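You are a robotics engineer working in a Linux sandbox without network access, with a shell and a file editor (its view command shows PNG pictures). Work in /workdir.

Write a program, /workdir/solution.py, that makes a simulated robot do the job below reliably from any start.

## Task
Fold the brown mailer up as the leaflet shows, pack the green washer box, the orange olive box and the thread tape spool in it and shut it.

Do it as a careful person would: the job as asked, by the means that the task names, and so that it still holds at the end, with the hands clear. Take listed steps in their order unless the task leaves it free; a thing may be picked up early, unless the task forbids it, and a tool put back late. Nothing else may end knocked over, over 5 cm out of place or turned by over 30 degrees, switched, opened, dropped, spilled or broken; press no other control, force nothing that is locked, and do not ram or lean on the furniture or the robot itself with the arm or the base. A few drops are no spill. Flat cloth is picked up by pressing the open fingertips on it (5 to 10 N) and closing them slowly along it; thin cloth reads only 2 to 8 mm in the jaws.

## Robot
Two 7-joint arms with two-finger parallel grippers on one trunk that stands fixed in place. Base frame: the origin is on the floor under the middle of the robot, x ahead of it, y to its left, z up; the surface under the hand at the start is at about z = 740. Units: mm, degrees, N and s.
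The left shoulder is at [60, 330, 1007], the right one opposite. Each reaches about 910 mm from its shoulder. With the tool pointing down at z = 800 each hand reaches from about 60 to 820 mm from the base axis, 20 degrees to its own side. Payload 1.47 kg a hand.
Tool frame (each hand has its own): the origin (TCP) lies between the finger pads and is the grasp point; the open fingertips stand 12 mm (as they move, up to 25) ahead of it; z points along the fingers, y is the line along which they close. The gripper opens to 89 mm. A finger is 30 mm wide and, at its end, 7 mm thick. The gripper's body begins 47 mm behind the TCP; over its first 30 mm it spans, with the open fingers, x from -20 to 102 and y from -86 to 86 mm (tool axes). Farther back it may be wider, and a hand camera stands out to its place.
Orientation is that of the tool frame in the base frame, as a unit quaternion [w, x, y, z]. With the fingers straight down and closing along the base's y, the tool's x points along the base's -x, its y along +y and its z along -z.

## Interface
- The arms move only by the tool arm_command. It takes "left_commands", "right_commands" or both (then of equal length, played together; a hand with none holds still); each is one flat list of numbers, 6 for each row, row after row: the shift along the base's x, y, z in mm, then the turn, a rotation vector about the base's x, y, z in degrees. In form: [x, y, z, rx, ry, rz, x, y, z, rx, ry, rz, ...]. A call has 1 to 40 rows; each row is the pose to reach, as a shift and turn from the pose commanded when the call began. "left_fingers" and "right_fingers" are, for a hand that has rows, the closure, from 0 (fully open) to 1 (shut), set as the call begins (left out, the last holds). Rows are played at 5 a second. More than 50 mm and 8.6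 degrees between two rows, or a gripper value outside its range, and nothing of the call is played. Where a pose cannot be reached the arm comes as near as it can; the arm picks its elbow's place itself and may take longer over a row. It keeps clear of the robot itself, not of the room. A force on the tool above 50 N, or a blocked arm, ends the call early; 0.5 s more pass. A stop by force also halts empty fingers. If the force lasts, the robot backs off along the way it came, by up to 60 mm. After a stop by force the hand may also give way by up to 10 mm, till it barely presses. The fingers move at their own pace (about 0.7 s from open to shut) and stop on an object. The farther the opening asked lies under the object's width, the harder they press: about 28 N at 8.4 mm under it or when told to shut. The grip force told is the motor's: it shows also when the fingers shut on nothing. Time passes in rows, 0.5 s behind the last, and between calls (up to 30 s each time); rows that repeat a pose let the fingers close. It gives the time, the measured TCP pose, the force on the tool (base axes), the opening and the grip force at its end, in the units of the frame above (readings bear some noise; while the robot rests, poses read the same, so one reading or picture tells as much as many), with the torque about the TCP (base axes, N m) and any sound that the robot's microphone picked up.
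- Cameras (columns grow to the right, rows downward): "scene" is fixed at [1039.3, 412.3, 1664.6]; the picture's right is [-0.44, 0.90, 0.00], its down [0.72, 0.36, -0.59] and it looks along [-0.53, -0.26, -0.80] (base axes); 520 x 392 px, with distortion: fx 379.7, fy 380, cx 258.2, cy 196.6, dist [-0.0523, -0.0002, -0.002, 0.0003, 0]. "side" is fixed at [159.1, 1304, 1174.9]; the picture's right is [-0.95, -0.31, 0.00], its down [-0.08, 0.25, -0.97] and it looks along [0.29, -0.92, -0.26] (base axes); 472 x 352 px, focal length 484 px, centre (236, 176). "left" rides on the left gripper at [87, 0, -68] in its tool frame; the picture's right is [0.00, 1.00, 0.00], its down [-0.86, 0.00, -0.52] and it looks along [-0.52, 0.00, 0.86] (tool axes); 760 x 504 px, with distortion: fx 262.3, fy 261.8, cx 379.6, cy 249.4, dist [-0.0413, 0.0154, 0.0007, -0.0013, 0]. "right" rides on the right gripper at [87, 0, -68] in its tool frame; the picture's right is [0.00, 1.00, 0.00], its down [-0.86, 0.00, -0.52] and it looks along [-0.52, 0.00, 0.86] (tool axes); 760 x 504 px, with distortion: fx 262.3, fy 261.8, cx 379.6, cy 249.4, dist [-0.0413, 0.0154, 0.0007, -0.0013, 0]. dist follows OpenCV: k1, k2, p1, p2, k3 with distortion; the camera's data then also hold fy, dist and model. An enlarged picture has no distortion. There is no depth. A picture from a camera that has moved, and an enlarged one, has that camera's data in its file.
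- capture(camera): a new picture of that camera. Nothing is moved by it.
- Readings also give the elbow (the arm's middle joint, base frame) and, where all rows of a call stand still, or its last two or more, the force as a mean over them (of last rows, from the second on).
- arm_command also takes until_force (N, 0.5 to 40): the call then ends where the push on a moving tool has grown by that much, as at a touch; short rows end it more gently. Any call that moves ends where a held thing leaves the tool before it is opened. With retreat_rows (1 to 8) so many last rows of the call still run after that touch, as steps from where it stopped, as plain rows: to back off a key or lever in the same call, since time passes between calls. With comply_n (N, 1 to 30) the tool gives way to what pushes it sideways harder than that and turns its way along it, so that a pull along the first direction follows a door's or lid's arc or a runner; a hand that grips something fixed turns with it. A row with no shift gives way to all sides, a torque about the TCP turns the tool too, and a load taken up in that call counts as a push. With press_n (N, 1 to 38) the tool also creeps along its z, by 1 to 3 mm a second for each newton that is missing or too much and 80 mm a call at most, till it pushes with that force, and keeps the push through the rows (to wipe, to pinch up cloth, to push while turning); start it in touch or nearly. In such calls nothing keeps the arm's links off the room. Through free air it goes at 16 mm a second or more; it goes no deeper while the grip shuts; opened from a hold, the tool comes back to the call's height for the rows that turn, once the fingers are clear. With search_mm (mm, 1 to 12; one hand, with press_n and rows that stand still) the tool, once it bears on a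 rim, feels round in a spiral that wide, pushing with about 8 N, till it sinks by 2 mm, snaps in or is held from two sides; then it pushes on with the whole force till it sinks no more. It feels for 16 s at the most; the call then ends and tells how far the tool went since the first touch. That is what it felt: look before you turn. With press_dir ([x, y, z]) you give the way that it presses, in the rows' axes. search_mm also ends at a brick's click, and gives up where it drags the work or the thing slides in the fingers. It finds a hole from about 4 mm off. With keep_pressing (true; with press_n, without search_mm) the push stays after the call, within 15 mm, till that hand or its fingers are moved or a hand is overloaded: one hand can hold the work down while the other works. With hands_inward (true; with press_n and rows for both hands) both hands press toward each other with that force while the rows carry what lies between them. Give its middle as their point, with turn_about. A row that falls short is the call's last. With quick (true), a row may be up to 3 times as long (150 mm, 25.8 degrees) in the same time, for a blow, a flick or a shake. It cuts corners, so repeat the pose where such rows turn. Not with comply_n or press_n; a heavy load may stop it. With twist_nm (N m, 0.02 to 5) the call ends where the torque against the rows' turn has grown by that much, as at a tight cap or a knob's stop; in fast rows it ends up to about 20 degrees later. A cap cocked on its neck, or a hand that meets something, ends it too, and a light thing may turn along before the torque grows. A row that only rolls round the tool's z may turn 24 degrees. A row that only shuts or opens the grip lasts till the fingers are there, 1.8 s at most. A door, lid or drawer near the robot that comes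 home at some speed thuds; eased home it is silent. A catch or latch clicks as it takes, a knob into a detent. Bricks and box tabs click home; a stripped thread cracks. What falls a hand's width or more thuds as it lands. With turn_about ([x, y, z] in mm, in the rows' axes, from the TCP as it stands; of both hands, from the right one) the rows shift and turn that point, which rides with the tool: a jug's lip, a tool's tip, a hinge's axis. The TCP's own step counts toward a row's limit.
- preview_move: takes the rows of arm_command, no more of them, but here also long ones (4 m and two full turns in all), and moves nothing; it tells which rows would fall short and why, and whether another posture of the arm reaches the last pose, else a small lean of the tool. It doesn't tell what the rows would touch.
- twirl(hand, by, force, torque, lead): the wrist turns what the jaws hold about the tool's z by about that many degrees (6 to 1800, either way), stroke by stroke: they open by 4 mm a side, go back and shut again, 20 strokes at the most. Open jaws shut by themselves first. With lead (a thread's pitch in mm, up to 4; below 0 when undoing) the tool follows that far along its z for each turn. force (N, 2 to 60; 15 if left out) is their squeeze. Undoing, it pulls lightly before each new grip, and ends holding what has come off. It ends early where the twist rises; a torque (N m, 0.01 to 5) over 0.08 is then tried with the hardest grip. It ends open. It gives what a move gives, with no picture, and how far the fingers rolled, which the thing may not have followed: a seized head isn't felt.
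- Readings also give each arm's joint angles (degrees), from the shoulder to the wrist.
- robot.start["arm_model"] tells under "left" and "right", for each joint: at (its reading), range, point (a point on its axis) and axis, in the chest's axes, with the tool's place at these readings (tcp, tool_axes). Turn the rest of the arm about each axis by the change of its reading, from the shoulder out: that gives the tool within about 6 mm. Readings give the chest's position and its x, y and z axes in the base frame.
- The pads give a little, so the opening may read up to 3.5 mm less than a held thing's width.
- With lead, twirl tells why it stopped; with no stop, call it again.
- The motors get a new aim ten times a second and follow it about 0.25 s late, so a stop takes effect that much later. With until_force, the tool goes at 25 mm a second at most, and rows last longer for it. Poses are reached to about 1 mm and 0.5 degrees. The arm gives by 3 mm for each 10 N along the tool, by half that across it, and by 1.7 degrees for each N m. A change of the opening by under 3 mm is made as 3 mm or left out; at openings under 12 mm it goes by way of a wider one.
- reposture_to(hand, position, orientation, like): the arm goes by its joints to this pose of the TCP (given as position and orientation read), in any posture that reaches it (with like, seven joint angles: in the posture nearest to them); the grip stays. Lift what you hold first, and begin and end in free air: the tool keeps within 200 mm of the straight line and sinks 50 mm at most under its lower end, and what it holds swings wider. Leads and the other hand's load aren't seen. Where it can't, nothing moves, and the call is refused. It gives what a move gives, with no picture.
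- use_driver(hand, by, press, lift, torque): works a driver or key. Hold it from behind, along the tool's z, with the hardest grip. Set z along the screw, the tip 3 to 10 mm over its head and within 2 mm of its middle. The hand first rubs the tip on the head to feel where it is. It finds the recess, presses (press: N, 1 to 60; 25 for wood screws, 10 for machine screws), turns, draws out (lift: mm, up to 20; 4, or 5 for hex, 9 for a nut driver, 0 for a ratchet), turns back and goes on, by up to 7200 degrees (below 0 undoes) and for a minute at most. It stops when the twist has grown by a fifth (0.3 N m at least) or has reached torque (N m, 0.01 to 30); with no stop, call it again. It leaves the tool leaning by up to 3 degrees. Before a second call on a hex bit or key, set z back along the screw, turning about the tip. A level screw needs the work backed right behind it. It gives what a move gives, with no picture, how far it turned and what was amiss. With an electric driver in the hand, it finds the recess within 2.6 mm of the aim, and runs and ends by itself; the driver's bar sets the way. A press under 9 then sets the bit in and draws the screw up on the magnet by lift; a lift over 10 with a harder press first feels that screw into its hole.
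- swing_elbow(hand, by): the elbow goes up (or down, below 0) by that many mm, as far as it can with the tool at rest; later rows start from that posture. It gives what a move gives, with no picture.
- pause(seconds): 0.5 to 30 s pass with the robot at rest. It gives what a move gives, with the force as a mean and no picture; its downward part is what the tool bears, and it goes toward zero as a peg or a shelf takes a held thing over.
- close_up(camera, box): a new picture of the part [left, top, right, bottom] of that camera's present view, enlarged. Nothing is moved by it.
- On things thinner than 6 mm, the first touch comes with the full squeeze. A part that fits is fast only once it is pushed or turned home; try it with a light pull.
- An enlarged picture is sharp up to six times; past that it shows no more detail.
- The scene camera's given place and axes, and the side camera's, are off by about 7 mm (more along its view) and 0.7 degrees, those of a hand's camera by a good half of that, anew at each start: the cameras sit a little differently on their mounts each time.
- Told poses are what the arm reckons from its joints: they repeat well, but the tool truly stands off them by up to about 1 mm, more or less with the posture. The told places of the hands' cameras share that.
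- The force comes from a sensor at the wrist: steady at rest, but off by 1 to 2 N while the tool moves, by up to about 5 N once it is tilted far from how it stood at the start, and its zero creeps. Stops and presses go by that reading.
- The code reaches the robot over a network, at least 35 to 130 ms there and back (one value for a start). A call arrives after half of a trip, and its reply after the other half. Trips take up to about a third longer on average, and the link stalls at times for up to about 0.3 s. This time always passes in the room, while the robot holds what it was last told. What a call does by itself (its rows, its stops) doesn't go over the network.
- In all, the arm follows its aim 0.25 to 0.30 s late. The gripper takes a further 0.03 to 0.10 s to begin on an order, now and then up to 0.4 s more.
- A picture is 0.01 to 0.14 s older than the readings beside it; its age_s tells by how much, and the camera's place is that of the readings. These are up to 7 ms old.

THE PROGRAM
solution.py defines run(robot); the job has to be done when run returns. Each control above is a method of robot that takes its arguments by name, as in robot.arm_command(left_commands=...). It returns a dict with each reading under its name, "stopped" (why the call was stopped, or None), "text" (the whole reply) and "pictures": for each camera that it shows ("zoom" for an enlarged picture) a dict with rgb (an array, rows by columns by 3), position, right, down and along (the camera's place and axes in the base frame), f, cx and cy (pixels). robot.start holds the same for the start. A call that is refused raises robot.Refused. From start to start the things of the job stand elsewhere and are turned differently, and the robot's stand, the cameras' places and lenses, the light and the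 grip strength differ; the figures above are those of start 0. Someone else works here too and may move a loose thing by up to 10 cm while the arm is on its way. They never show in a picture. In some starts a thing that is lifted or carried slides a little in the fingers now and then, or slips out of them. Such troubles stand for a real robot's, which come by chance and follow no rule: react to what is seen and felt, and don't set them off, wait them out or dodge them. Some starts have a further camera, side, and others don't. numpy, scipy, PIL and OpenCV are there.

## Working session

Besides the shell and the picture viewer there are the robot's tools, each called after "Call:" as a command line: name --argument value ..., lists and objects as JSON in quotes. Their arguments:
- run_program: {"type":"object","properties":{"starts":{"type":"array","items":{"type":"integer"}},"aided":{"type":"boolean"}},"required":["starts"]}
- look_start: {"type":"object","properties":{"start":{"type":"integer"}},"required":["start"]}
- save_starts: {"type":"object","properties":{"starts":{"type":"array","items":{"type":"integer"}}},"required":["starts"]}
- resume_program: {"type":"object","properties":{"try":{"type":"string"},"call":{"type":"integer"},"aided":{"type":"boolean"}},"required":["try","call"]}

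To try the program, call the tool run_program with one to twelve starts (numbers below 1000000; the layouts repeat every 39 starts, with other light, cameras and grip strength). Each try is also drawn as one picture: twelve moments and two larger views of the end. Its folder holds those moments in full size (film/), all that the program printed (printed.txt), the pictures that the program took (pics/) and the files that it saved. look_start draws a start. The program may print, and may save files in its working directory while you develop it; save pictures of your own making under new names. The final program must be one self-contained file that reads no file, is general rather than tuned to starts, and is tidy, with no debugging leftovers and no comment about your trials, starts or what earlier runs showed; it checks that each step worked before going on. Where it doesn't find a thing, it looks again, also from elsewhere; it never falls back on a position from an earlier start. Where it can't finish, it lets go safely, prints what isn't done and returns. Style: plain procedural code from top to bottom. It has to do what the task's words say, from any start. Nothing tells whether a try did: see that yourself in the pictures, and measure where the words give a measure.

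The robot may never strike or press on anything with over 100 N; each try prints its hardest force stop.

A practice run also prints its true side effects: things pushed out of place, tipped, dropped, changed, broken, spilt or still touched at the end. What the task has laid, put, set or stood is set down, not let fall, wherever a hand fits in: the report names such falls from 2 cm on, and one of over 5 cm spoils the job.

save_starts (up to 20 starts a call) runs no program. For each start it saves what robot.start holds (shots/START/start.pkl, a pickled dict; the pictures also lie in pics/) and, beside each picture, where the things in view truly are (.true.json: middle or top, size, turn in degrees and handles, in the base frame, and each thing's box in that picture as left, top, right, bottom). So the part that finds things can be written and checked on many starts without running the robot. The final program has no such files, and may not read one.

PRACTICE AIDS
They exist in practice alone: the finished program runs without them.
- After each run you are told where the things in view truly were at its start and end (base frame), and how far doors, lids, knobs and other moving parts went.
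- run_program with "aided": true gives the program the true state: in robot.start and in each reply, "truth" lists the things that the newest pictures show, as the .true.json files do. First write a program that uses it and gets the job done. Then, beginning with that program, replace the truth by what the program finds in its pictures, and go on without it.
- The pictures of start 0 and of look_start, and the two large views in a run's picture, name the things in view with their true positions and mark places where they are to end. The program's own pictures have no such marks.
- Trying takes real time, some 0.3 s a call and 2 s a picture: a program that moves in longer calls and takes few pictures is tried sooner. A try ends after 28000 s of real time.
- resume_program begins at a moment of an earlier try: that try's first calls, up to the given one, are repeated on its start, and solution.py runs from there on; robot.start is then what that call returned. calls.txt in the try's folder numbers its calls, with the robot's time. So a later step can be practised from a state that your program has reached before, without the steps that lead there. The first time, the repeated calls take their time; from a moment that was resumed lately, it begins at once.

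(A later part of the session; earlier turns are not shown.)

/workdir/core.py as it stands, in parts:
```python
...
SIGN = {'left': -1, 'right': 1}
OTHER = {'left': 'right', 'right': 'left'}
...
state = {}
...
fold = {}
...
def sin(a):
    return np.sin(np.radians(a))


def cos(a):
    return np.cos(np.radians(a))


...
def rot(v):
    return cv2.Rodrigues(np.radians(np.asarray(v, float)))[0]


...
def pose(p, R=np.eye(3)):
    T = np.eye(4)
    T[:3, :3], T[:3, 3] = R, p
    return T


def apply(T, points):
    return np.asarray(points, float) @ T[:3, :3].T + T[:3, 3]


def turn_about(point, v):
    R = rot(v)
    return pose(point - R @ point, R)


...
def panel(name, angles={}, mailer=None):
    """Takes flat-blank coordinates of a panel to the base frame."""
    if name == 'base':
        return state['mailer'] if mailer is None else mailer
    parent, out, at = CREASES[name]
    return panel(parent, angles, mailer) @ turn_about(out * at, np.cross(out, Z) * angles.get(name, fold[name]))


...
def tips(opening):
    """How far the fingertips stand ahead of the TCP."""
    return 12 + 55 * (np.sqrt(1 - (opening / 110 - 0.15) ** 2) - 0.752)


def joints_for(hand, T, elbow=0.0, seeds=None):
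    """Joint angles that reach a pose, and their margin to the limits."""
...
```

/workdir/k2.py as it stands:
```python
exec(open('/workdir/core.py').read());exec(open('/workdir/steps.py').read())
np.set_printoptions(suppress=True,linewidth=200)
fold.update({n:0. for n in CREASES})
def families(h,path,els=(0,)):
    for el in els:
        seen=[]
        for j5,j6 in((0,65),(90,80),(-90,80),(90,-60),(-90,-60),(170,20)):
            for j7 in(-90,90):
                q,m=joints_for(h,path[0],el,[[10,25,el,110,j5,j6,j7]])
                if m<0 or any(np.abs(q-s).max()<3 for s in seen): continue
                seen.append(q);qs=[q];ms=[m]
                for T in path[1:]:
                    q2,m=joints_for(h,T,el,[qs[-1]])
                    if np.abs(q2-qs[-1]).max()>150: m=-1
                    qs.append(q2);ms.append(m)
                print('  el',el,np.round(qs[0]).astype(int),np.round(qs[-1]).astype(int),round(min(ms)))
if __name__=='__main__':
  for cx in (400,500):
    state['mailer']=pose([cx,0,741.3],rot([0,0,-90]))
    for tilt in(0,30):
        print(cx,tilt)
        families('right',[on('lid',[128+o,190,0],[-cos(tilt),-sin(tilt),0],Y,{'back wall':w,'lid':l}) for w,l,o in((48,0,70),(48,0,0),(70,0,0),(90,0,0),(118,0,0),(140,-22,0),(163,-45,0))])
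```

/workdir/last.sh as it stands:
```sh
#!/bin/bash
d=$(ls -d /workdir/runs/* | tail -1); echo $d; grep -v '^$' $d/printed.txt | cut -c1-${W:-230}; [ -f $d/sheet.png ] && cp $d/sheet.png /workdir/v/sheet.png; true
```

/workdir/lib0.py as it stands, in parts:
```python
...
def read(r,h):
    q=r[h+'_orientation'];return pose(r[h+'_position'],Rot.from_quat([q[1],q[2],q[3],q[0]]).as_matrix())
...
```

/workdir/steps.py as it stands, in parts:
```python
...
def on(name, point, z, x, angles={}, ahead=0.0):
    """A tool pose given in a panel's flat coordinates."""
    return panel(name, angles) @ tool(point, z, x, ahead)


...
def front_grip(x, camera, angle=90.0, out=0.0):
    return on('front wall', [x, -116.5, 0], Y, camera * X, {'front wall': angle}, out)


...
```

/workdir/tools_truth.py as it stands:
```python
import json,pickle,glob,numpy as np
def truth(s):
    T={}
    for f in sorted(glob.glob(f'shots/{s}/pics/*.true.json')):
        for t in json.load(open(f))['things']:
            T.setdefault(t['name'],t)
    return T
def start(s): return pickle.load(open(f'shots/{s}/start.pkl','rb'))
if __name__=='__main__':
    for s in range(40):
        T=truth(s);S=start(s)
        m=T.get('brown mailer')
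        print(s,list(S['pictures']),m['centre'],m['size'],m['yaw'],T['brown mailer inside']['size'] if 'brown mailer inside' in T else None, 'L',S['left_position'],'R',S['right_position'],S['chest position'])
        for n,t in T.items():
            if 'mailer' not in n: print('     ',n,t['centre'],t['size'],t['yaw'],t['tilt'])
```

```bash
cd /workdir && ./last.sh
```

```text
/workdir/runs/022_start16
[[-0.   -0.    0.01 -0.51]
 [-0.    0.    0.   -0.43]
 [-0.    0.01  0.    1.5 ]
 [ 0.    0.    0.    0.  ]]
front138 t=90.2 | r tip [ 34.3 -30.9  23.4] err [-0.7 -0.3  0.2] 0.1d F [-0.1 -0.2  3. ] op 3.1
front138   ANG bawa=37 frwa=138 Lfrea=-3 Rfrea=-3 ([419.0, 0.0, 742.0], -89.0, 0)
wing t=102.8 | l tip [-102.9  157.4   73.6] err [ 0.2 -0.1  0.3] 0.3d F [ 0.1  0.1 -0.1] op 2.9 q [-4 53  2 85 63 93 96] | r tip [ 34.4 -80.1  26.7] err [-0.6 -1.1  0.1] 0.3d F [ 0.7 -0.6  4.8] op 2.9 q [ 67   4  -9 151 -91  31  5
page90 t=107.0 | l tip [-103.8   52.   128.8] err [-0.7 -0.1  0.1] 0.3d F [0.1 1.9 0.6] op 2.9 | r tip [ 34.5 -80.4  26.7] err [-0.4 -1.4  0.1] 0.5d F [ 1.  -1.3  5.1] op 3.1
page120 t=109.3 | l tip [-103.8    1.2  115. ] err [-0.6  0.9  0.4] 0.9d F [0.2 3.2 1.1] op 3.1 | r tip [ 34.4 -80.8  26.8] err [-0.4 -1.8  0.2] 0.6d F [ 1.3 -1.8  5.5] op 3.1
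page138 t=111.5 | l tip [-103.7  -25.3   98.1] err [-0.5  0.5  2.4] 0.9d F [-0.8  0.6  6. ] op 3.1 | r tip [ 34.3 -81.2  26.7] err [-0.5 -2.2  0.1] 0.6d F [ 0.8 -2.3  5.4] op 3.1
page138   ANG bawa=133 frwa=50 li=-10 ([417.0, 1.0, 741.0], -88.0, 0)
returned t=115.5 | l tip [-103.6   94.2  120.8] err [-0.5  0.3  0.2] 0.4d F [-0.4  1.4 -0.6] op 2.9 | r tip [ 34.4 -81.1  26.7] err [-0.5 -2.1  0.1] 0.5d F [ 0.5 -3.   5.6] op 2.9
creased   ANG bawa=61 frwa=72 ([419.0, 0.0, 741.0], -89.0, 0)
hold t=132.7 | r tip [ 41.9 -56.4  34.6] err [-0.2  0.1 -0.2] 0.2d F [ 0.1 -0.2  0.7] op 2.9 q [ 42   7   2 139   0  33 132]
held   ANG bawa=58 frwa=90 ([419.0, -1.0, 742.0], -89.0, 0)
behind t=138.5 | l tip [-119.5   86.3   13.6] err [-0.3 -0.7 -0.4] 0.2d F [-0.1  0.2 -0.6] op 0.0 q [  3  32   4 113  47  61  67]
ear30 t=141.2 | l tip [-128.    52.6   22.1] err [-0.1  0.6 -0.5] 0.2d F [-0.   1.8 -0.5] op 0.0
left back ear 30   ANG bawa=79 frwa=90 Lbaea=26 ([418.0, -1.0, 742.0], -88.0, 0)
ear90 t=144.0 | l tip [-102.2   28.9   28.5] err [-0.3 -0.2  0.2] 0.3d F [-1.2  0.9 -0.3] op 0.0
left back ear 90   ANG bawa=80 frwa=90 Lbaea=88 ([419.0, -2.0, 742.0], -89.0, 0)
ear150 t=147.8 | l tip [-64.2  36.1  26.9] err [-0.1 -0.2  0.3] 0.0d F [-0.6 -0.2  0.2] op 0.0
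left back ear 150   ANG bawa=60 frwa=90 Lbaea=140 ([420.0, -2.0, 742.0], -89.0, 0)
behind t=157.5 | l tip [-119.3  -82.9   20.3] err [ 0.2  0.3 -0.2] 0.2d F [-0.1 -0.1  0. ] op 0.0 q [ 33  -5   0 161  86  21  45]
ear30 t=160.1 | l tip [-129.3  -47.9   20. ] err [-0.7 -0.9 -0.5] 0.1d F [ 0.2 -1.7 -0.3] op 0.0
left front ear 30   ANG bawa=59 frwa=90 Lbaea=75 Lfrea=28 ([421.0, -2.0, 742.0], -89.0, 0)
ear90 t=163.4 | l tip [-103.4  -23.1   20.3] err [ 0.  -0.  -0.2] 0.3d F [-1.1 -0.5  0. ] op 0.0
left front ear 90   ANG bawa=59 frwa=90 Lbaea=75 Lfrea=88 ([420.0, -2.0, 742.0], -89.0, 0)
ear150 t=167.6 | l tip [-65.  -29.1  20.2] err [-0.   0.4 -0.3] 0.3d F [-0.9  0.7 -0.3] op 0.0
left front ear 150   ANG bawa=57 frwa=90 Lbaea=75 Lfrea=150 ([420.0, -2.0, 742.0], -89.0, 0)
ears   ANG bawa=57 frwa=90 Lbaea=68 Lfrea=82 ([420.0, -2.0, 742.0], -89.0, 0)
under t=183.1 | l tip [-215.7  -23.9   36.8] err [-1.7  1.1  0.6] 0.4d F [-3.7  0.8  0.8] op 61.9 q [-14   4   6 155  77  52 -71] | r tip [ 60.2 -56.8  47.6] err [ 2.8 -0.4 -2.5] 0.9d F [ 4.1 -0.7  0.1] op 2.9 q [ 36  -1   2 150  
under   ANG bawa=56 frwa=88 Lfrea=82 Linwa=7 Lwato=7 Rouwa=2 Rwato=2 ([419.0, -18.0, 758.0], -89.0, 6)
plough(136, 58, 40) t=190.5 | l tip [-116.8  -25.2   81.2] err [-0.  -0.3  0.2] 0.2d F [-0.9  0.   0.4] op 60.4 q [ -3  -5  16 157  89  46 -59] | r tip [ 41.3 -54.9  36.4] err [-0.2  1.4  1.6] 1.2d F [1.6 0.4 3.4] op 3.1 q [ 40   
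(136, 58, 40)   ANG bawa=56 frwa=90 Lbaea=68 Lfrea=86 Linwa=12 Louwa=52 Lwato=67 ([422.0, -4.0, 744.0], -89.0, 2)
plough(96.5, 52, 40) t=193.9 | l tip [-77.3 -25.5  75. ] err [-0.  -0.5 -0. ] 0.1d F [-0.9  0.2  0.5] op 60.4 q [  1  -2  20 154  97  41 -60] | r tip [ 41.3 -55.3  36.1] err [-0.2  1.   1.3] 1.2d F [1.6 0.9 3.7] op 3.1 q [ 40   7 
(96.5, 52, 40)   ANG bawa=56 frwa=90 Lbaea=88 Lfrea=89 Linwa=6 Louwa=85 Lwato=57 ([421.0, -4.0, 744.0], -89.0, 2)
plough(96, 45, 68) t=198.0 | l tip [-67.5 -24.2  58.2] err [0.7 0.8 1.7] 0.3d F [-1.3  0.4  3.2] op 60.8 q [  9  -1  30 151  54  14  -9] | r tip [ 41.1 -55.8  35.7] err [-0.4  0.5  0.9] 1.2d F [1.  1.2 2.5] op 3.1 q [ 40   7   3 1
(96, 45, 68)   ANG bawa=57 frwa=90 Lbaea=95 Lfrea=90 Linwa=48 Louwa=90 Lwato=51 ([421.0, -4.0, 744.0], -89.0, 1)
plough(96, 42, 90) t=201.8 | l tip [-65.1 -23.1  44.3] err [0.8 1.9 2.2] 0.5d F [-1.6  2.1  4.7] op 60.4 q [ 13   6  26 143 -16  26  55] | r tip [ 41.6 -56.5  34.7] err [ 0.  -0.3 -0.1] 1.1d F [ 2.2 -1.5  0.6] op 3.1 q [ 40   7   
(96, 42, 90)   ANG bawa=57 frwa=89 Lbaea=92 Lfrea=90 Linwa=84 Louwa=90 Lwato=39 ([420.0, -4.0, 743.0], -89.0, 1)
   !! ['stopped in row 3 (left hand): the held thing left the tool; the commanded pose is now the measured one']
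close48 t=207.3 | l tip [-71.1 -24.9  37.3] err [0.9 0.2 1.2] 0.2d F [ 1.5 -0.6  3.1] op 48.8 | r tip [ 40.6 -56.1  34.6] err [-1.   0.3 -0.2] 0.9d F [-1.2 -0.1 -0.9] op 2.9
close48   ANG bawa=58 frwa=90 Lbaea=88 Lfrea=89 Linwa=101 Louwa=88 Lwato=34 ([420.0, -3.0, 743.0], -89.0, 1)
close36 t=210.8 | l tip [-73.6 -23.8  34.3] err [4.1 1.1 5.9] 0.9d F [ 5.1 -3.4 12.4] op 40.4 | r tip [ 40.5 -56.2  34.3] err [-1.1  0.2 -0.5] 1.0d F [-2.4  0.8 -2.1] op 3.1
close36   ANG bawa=59 frwa=90 Lbaea=89 Lfrea=89 Linwa=109 Louwa=89 Lwato=32 ([420.0, -2.0, 743.0], -89.0, 1)
close26 t=214.1 | l tip [-76.  -23.6  31.4] err [6.7 1.4 6.7] 0.8d F [ 8.3 -2.7 13.1] op 36.4 | r tip [ 39.9 -55.8  34.4] err [-1.7  0.6 -0.4] 1.0d F [-4.4  1.  -2.5] op 3.1
close26   ANG bawa=60 frwa=90 Lbaea=90 Lfrea=90 Linwa=112 Louwa=90 Lwato=34 ([420.0, -2.0, 743.0], -89.0, 1)
close17 t=217.3 | l tip [-78.5 -22.9  30.2] err [8.6 2.1 7.5] 1.1d F [11.6 -3.  13.4] op 34.0 | r tip [ 37.7 -55.8  34.6] err [-3.9  0.5 -0.2] 1.0d F [-8.2  1.8 -3.7] op 3.1
close17   ANG bawa=61 frwa=89 Lbaea=90 Lfrea=90 Linwa=112 Louwa=90 Lwato=37 ([421.0, 0.0, 743.0], -89.0, 1)
squeezed t=221.2 | l tip [-81.1 -23.   29. ] err [8.3 1.8 6.5] 1.4d F [13.7 -1.8 10.3] op 32.4 | r tip [ 36.3 -55.5  34.9] err [-5.4  0.8  0.1] 1.1d F [-11.4   1.8  -4.3] op 3.1
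squeezed   ANG bawa=62 frwa=89 Lbaea=90 Lfrea=90 Linwa=113 Louwa=90 Lwato=38 ([421.0, 2.0, 743.0], -89.0, 1)
   !! ['stopped in row 3 (left hand): the held thing left the tool; the commanded pose is now the measured one']
rolled   ANG bawa=62 frwa=89 Lbaea=76 Lfrea=86 Linwa=68 Louwa=49 Lwato=35 Rouwa=2 ([420.0, -1.0, 746.0], -89.0, 2)
```

View /workdir/v/sheet.png

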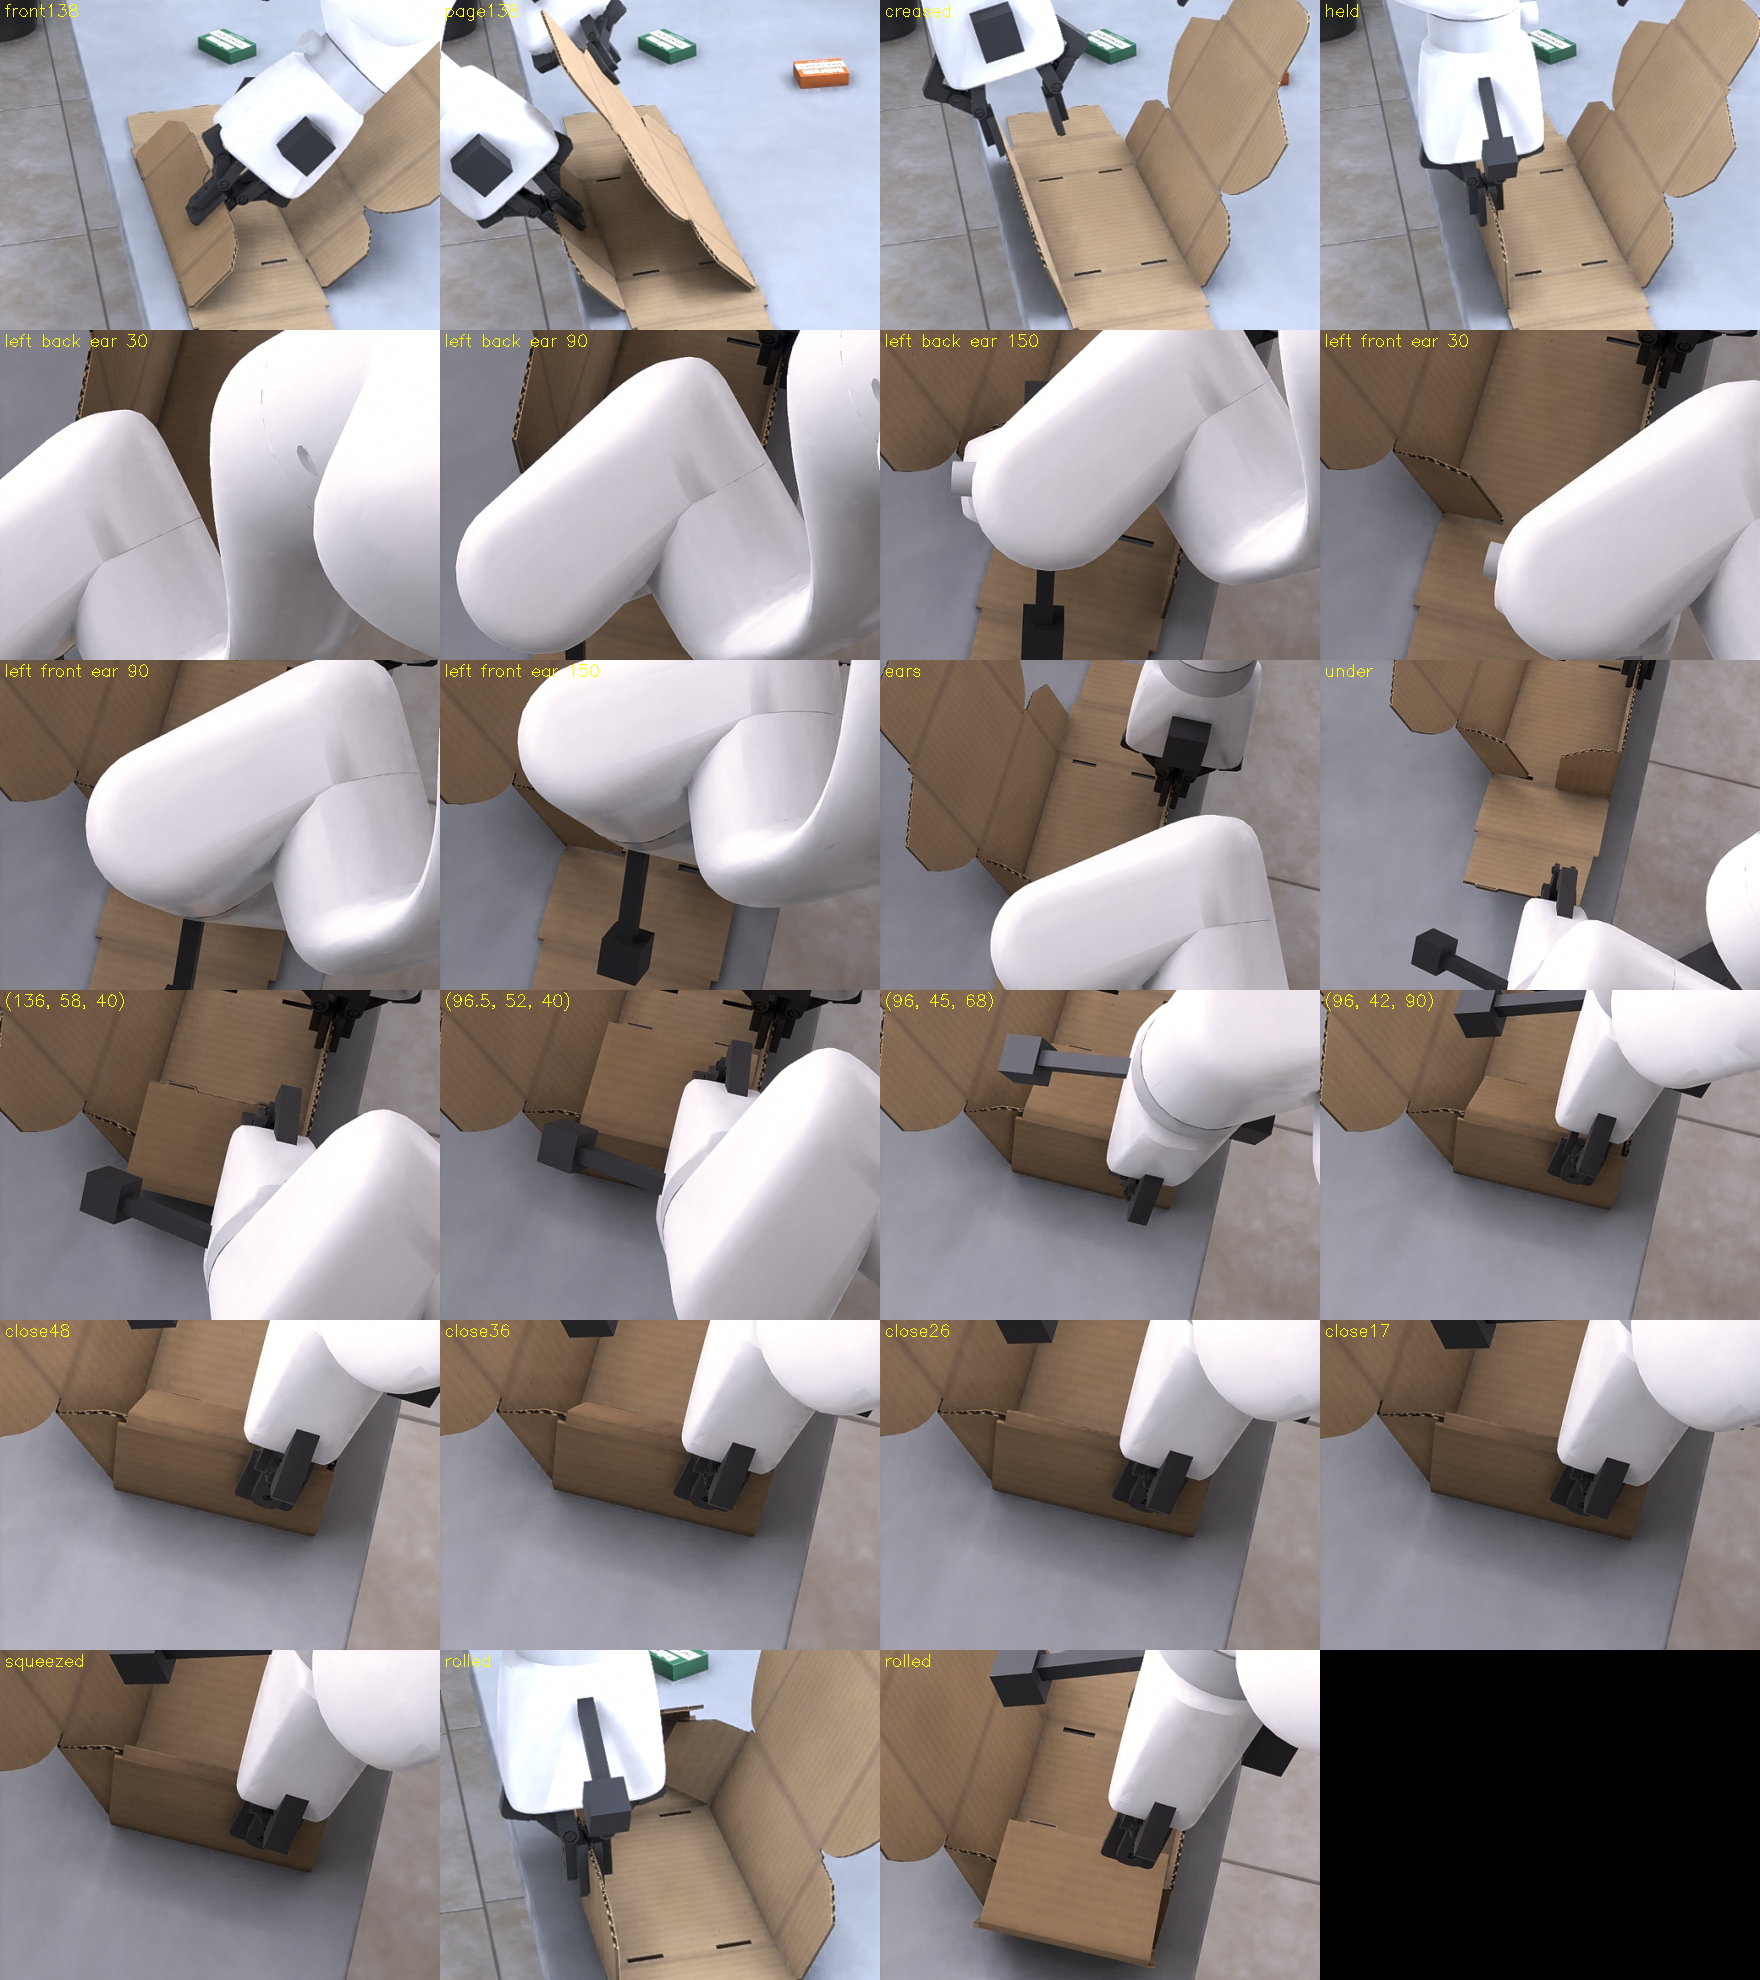

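```bash
cd /workdir
cat > geo.py <<'E'
exec(open('/workdir/k2.py').read().split("if __name__")[0])
def mir(p,s): return [(s*x,y) for x,y in p]
OUT={'base':[(-93.3,-56.5),(93.3,-56.5),(93.3,56.5),(-93.3,56.5)],
 'front wall':[(-90,-125.3),(90,-125.3),(90,-56.5),(-90,-56.5)],'back wall':[(-90,56.5),(90,56.5),(90,125.6),(-90,125.6)],
 'lid':[(-82,125.6),(82,125.6),(82,235),(-82,235)],'tuck flap':[(-76,235),(76,235),(76,287),(66,297),(-66,297),(-76,287)]}
ear=[(90,59.6),(137.5,59.6),(141.5,63.5),(141.5,108.4),(117.3,121.9),(90,123.6)]
for n,s in SIGN.items():
    OUT[f'{n} back ear']=mir(ear,s);OUT[f'{n} front ear']=[(s*x,-y) for x,y in ear]
    OUT[f'{n} outer wall']=mir([(93.3,-58),(162.4,-58),(162.4,58),(93.3,58)],s)
    OUT[f'{n} wall top']=mir([(162.4,-56),(169.1,-54),(169.1,54),(162.4,56)],s)
    OUT[f'{n} inner wall']=mir([(169.1,-54),(235.5,-51),(235.5,51),(169.1,54)],s)
    OUT[f'{n} lid wing']=mir([(82,128),(100.8,133.6),(117,145.4),(130.8,160.6),(141,175),(141,207.4),(82,228.4)],s)
def boxpts(f,z0,z1,step=4):
    P=[]
    for z in np.linspace(z0,z1,int(abs(z1-z0)/step)+2):
        x0,x1,y0,y1=f(z)
        xs=np.linspace(x0,x1,int((x1-x0)/step)+2);ys=np.linspace(y0,y1,int(abs(y1-y0)/step)+2)
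        if z in(z0,z1): P+=[(x,y,z) for x in xs for y in ys]
        else: P+=[(x,y,z) for x in xs for y in(y0,y1)]+[(x,y,z) for x in(x0,x1) for y in ys]
    return np.array(P)
_g={}
def gripper(w):
    if w not in _g:
        t=tips(w);G={}
        for s in(1,-1):
            G['finger'+'+-'[s<0]]=boxpts(lambda z:(-15,15,s*w/2,s*(w/2+np.interp(t-z,[0,38,46],[7,14,17]))),t,t-46,2.5)
            G['knuckle'+'+-'[s<0]]=boxpts(lambda z:(-12,12,s*np.interp(z,[-47,t-46],[min(w/2,15),w/2]),s*np.interp(z,[-80,-62,t-61,t-46],[45,max(56,w/2+40),w/2+32,w/2+17])),t-46,-80)
        G['body']=boxpts(lambda z:(-np.interp(z,[-140,-77,-47],[38,24,20]),np.interp(z,[-140,-77,-47],[38,24,20]),-np.interp(z,[-140,-100,-47],[40,52,45]),np.interp(z,[-140,-100,-47],[40,52,45])),-47,-140)
        G['camera']=np.vstack([boxpts(lambda z:(72,104,-15,15),-58,-92),boxpts(lambda z:(np.interp(z,[-125,-85],[30,80]),np.interp(z,[-125,-85],[44,94]),-5,5),-85,-125)])
        G['wrist']=np.array([(45*cos(a),45*sin(a),z) for a in range(0,360,10) for z in range(-150,-300,-6)])
        _g[w]=G
    return _g[w]
def pdist(P,poly):
    poly=np.array(poly,float);q=P[:,:2];d=np.full(len(q),1e9);ins=np.zeros(len(q),bool)
    for a,b in zip(poly,np.roll(poly,-1,0)):
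        t=np.clip((q-a)@(b-a)/((b-a)@(b-a)),0,1);d=np.minimum(d,np.linalg.norm(q-a-t[:,None]*(b-a),axis=1))
        ins^=((a[1]>q[:,1])!=(b[1]>q[:,1]))&(q[:,0]<(b[0]-a[0])*(q[:,1]-a[1])/(b[1]-a[1]+1e-12)+a[0])
    d[ins]=0
    return np.hypot(d,np.maximum(np.abs(P[:,2])-1.5,0))
def clear(T,w,angles={},limit=8,skip=(),other=None):
    out=[]
    G={k:apply(T,P) for k,P in gripper(w).items()}
    for n in OUT:
        if n in skip: continue
        Pi=np.linalg.inv(panel(n,angles))
        for k,P in G.items():
            d=pdist(apply(Pi,P),OUT[n]).min()
            if d<limit: out.append(f'{k}|{n}:{d:.0f}')
    for k,P in G.items():
        if P[:,2].min()-740<limit: out.append(f'{k}|table:{P[:,2].min()-740:.0f}')
    if other:
        from scipy.spatial import cKDTree
        for k2,Q in gripper(other[1]).items():
            tr=cKDTree(apply(other[0],Q))
            for k,P in G.items():
                d=tr.query(P)[0].min()
                if d<limit+12: out.append(f'{k}|OTHER {k2}:{d:.0f}')
    return ' '.join(out)
def trace(h,path,el=0):
    q=None
    for T in path:
        q,m=joints_for(h,T,el,None if q is None else [q]);print('   ',np.round(q).astype(int),round(m))
def place(x,y,yaw): state['mailer']=pose([x,y,741.3],rot([0,0,yaw]))
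E
cat > k3.py <<'E'
exec(open('/workdir/geo.py').read())
place(420,0,-90)
fold.update({'front wall':90,'back wall':66,'lid':-6,'left back ear':80,'left front ear':82,'right back ear':80,'right front ear':82})
def eargrip(s,y,z,tilt,cam,w=0):
    return on('base',[s*90,y,z],[0,sin(tilt),-cos(tilt)],cam*Y,ahead=tips(w)-19)
H=(front_grip(-42,-1),3)
for cam in(1,-1):
  for cx in(400,450):
    place(cx,0,-90);H=(front_grip(-42,-1),3)
    print('cam',cam,cx)
    M=state['mailer']
    path=[eargrip(1,6,110,30,cam),eargrip(1,6,33,30,cam),eargrip(1,0,24,0,cam)]
    path.append(M@turn_about([93.3,0,0],20*Y)@np.linalg.inv(M)@path[-1])
    trace('right',path)
    print(clear(path[1],30,other=H));print(clear(path[2],3,{'back wall':90,'right back ear':90,'right front ear':90},other=H))
E
python3 k3.py
```

```text
cam 1 400
    [ 37  -8   0 152 -59  20  91] 29
    [ 35   8   0 147 -91  16 121] 34
    [ 35  12   0 140   0  28  35] 41
    [ 32   9   0 146  51  22 -16] 35
finger-|base:7 finger+|right back ear:5 finger+|right front ear:6 knuckle+|right front ear:7 body|right front ear:3 finger+|right outer wall:7
finger+|base:3 finger-|base:3 camera|lid:3 finger+|right back ear:0 knuckle+|right back ear:0 finger-|right back ear:0 knuckle-|right back ear:0 finger+|right front ear:0 knuckle+|right front ear:0 finger-|right front ear:0 knuckle-|right front ear:0 finger+|right outer wall:3 finger-|right outer wall:6 camera|right lid wing:0 finger+|table:6 finger-|table:6
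cam 1 450
    [ 32  -1   0 145 -59  18  86] 36
    [ 30  13   0 140 -89  14 115] 41
    [ 32  17   0 131   0  31  32] 50
    [ 27  15   0 137  45  25 -14] 44
finger-|base:7 finger+|right back ear:5 finger+|right front ear:6 knuckle+|right front ear:7 body|right front ear:3 finger+|right outer wall:7
finger+|base:3 finger-|base:3 camera|lid:3 finger+|right back ear:0 knuckle+|right back ear:0 finger-|right back ear:0 knuckle-|right back ear:0 finger+|right front ear:0 knuckle+|right front ear:0 finger-|right front ear:0 knuckle-|right front ear:0 finger+|right outer wall:3 finger-|right outer wall:6 camera|right lid wing:0 finger+|table:6 finger-|table:6
cam -1 400
    [ 37  -8   0 152 -59  20 -89] 29
    [ 35   8   0 147 -91  16 -59] 34
    [  35   12    0  140    0   28 -145] 30
    [ 32   9   0 146  51  22 164] 11
finger+|base:7 finger-|right back ear:5 finger-|right front ear:6 knuckle-|right front ear:7 body|right front ear:3 finger-|right outer wall:7
finger+|base:3 finger-|base:3 finger+|right back ear:0 knuckle+|right back ear:0 finger-|right back ear:0 knuckle-|right back ear:0 finger+|right front ear:0 knuckle+|right front ear:0 finger-|right front ear:0 knuckle-|right front ear:0 finger+|right outer wall:6 finger-|right outer wall:3 finger+|table:6 finger-|table:6
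cam -1 450
    [ 32  -1   0 145 -59  18 -94] 36
    [ 30  13   0 140 -89  14 -65] 41
    [  32   17    0  131    0   31 -148] 27
    [ 27  15   0 137  45  25 166] 9
finger+|base:7 finger-|right back ear:5 finger-|right front ear:6 knuckle-|right front ear:7 body|right front ear:3 finger-|right outer wall:7
finger+|base:3 finger-|base:3 finger+|right back ear:0 knuckle+|right back ear:0 finger-|right back ear:0 knuckle-|right back ear:0 finger+|right front ear:0 knuckle+|right front ear:0 finger-|right front ear:0 knuckle-|right front ear:0 finger+|right outer wall:6 finger-|right outer wall:3 finger+|table:6 finger-|table:6
```

```bash
cd /workdir && python3 - <<'E'
from tools_truth import *
import cv2
from PIL import Image
ims=[]
for s in range(0,40):
    S=start(s);im=cv2.resize(S['pictures']['right' if s%2 else 'left']['rgb'],(285,189),interpolation=cv2.INTER_AREA).copy()
    cv2.putText(im,str(s),(3,14),0,.5,(255,255,0),1);ims.append(im)
ims+= [ims[0]*0]*2
Image.fromarray(np.vstack([np.hstack(ims[i:i+6]) for i in range(0,42,6)])).save('v/t.png')
E
```

```text
(no output)
```

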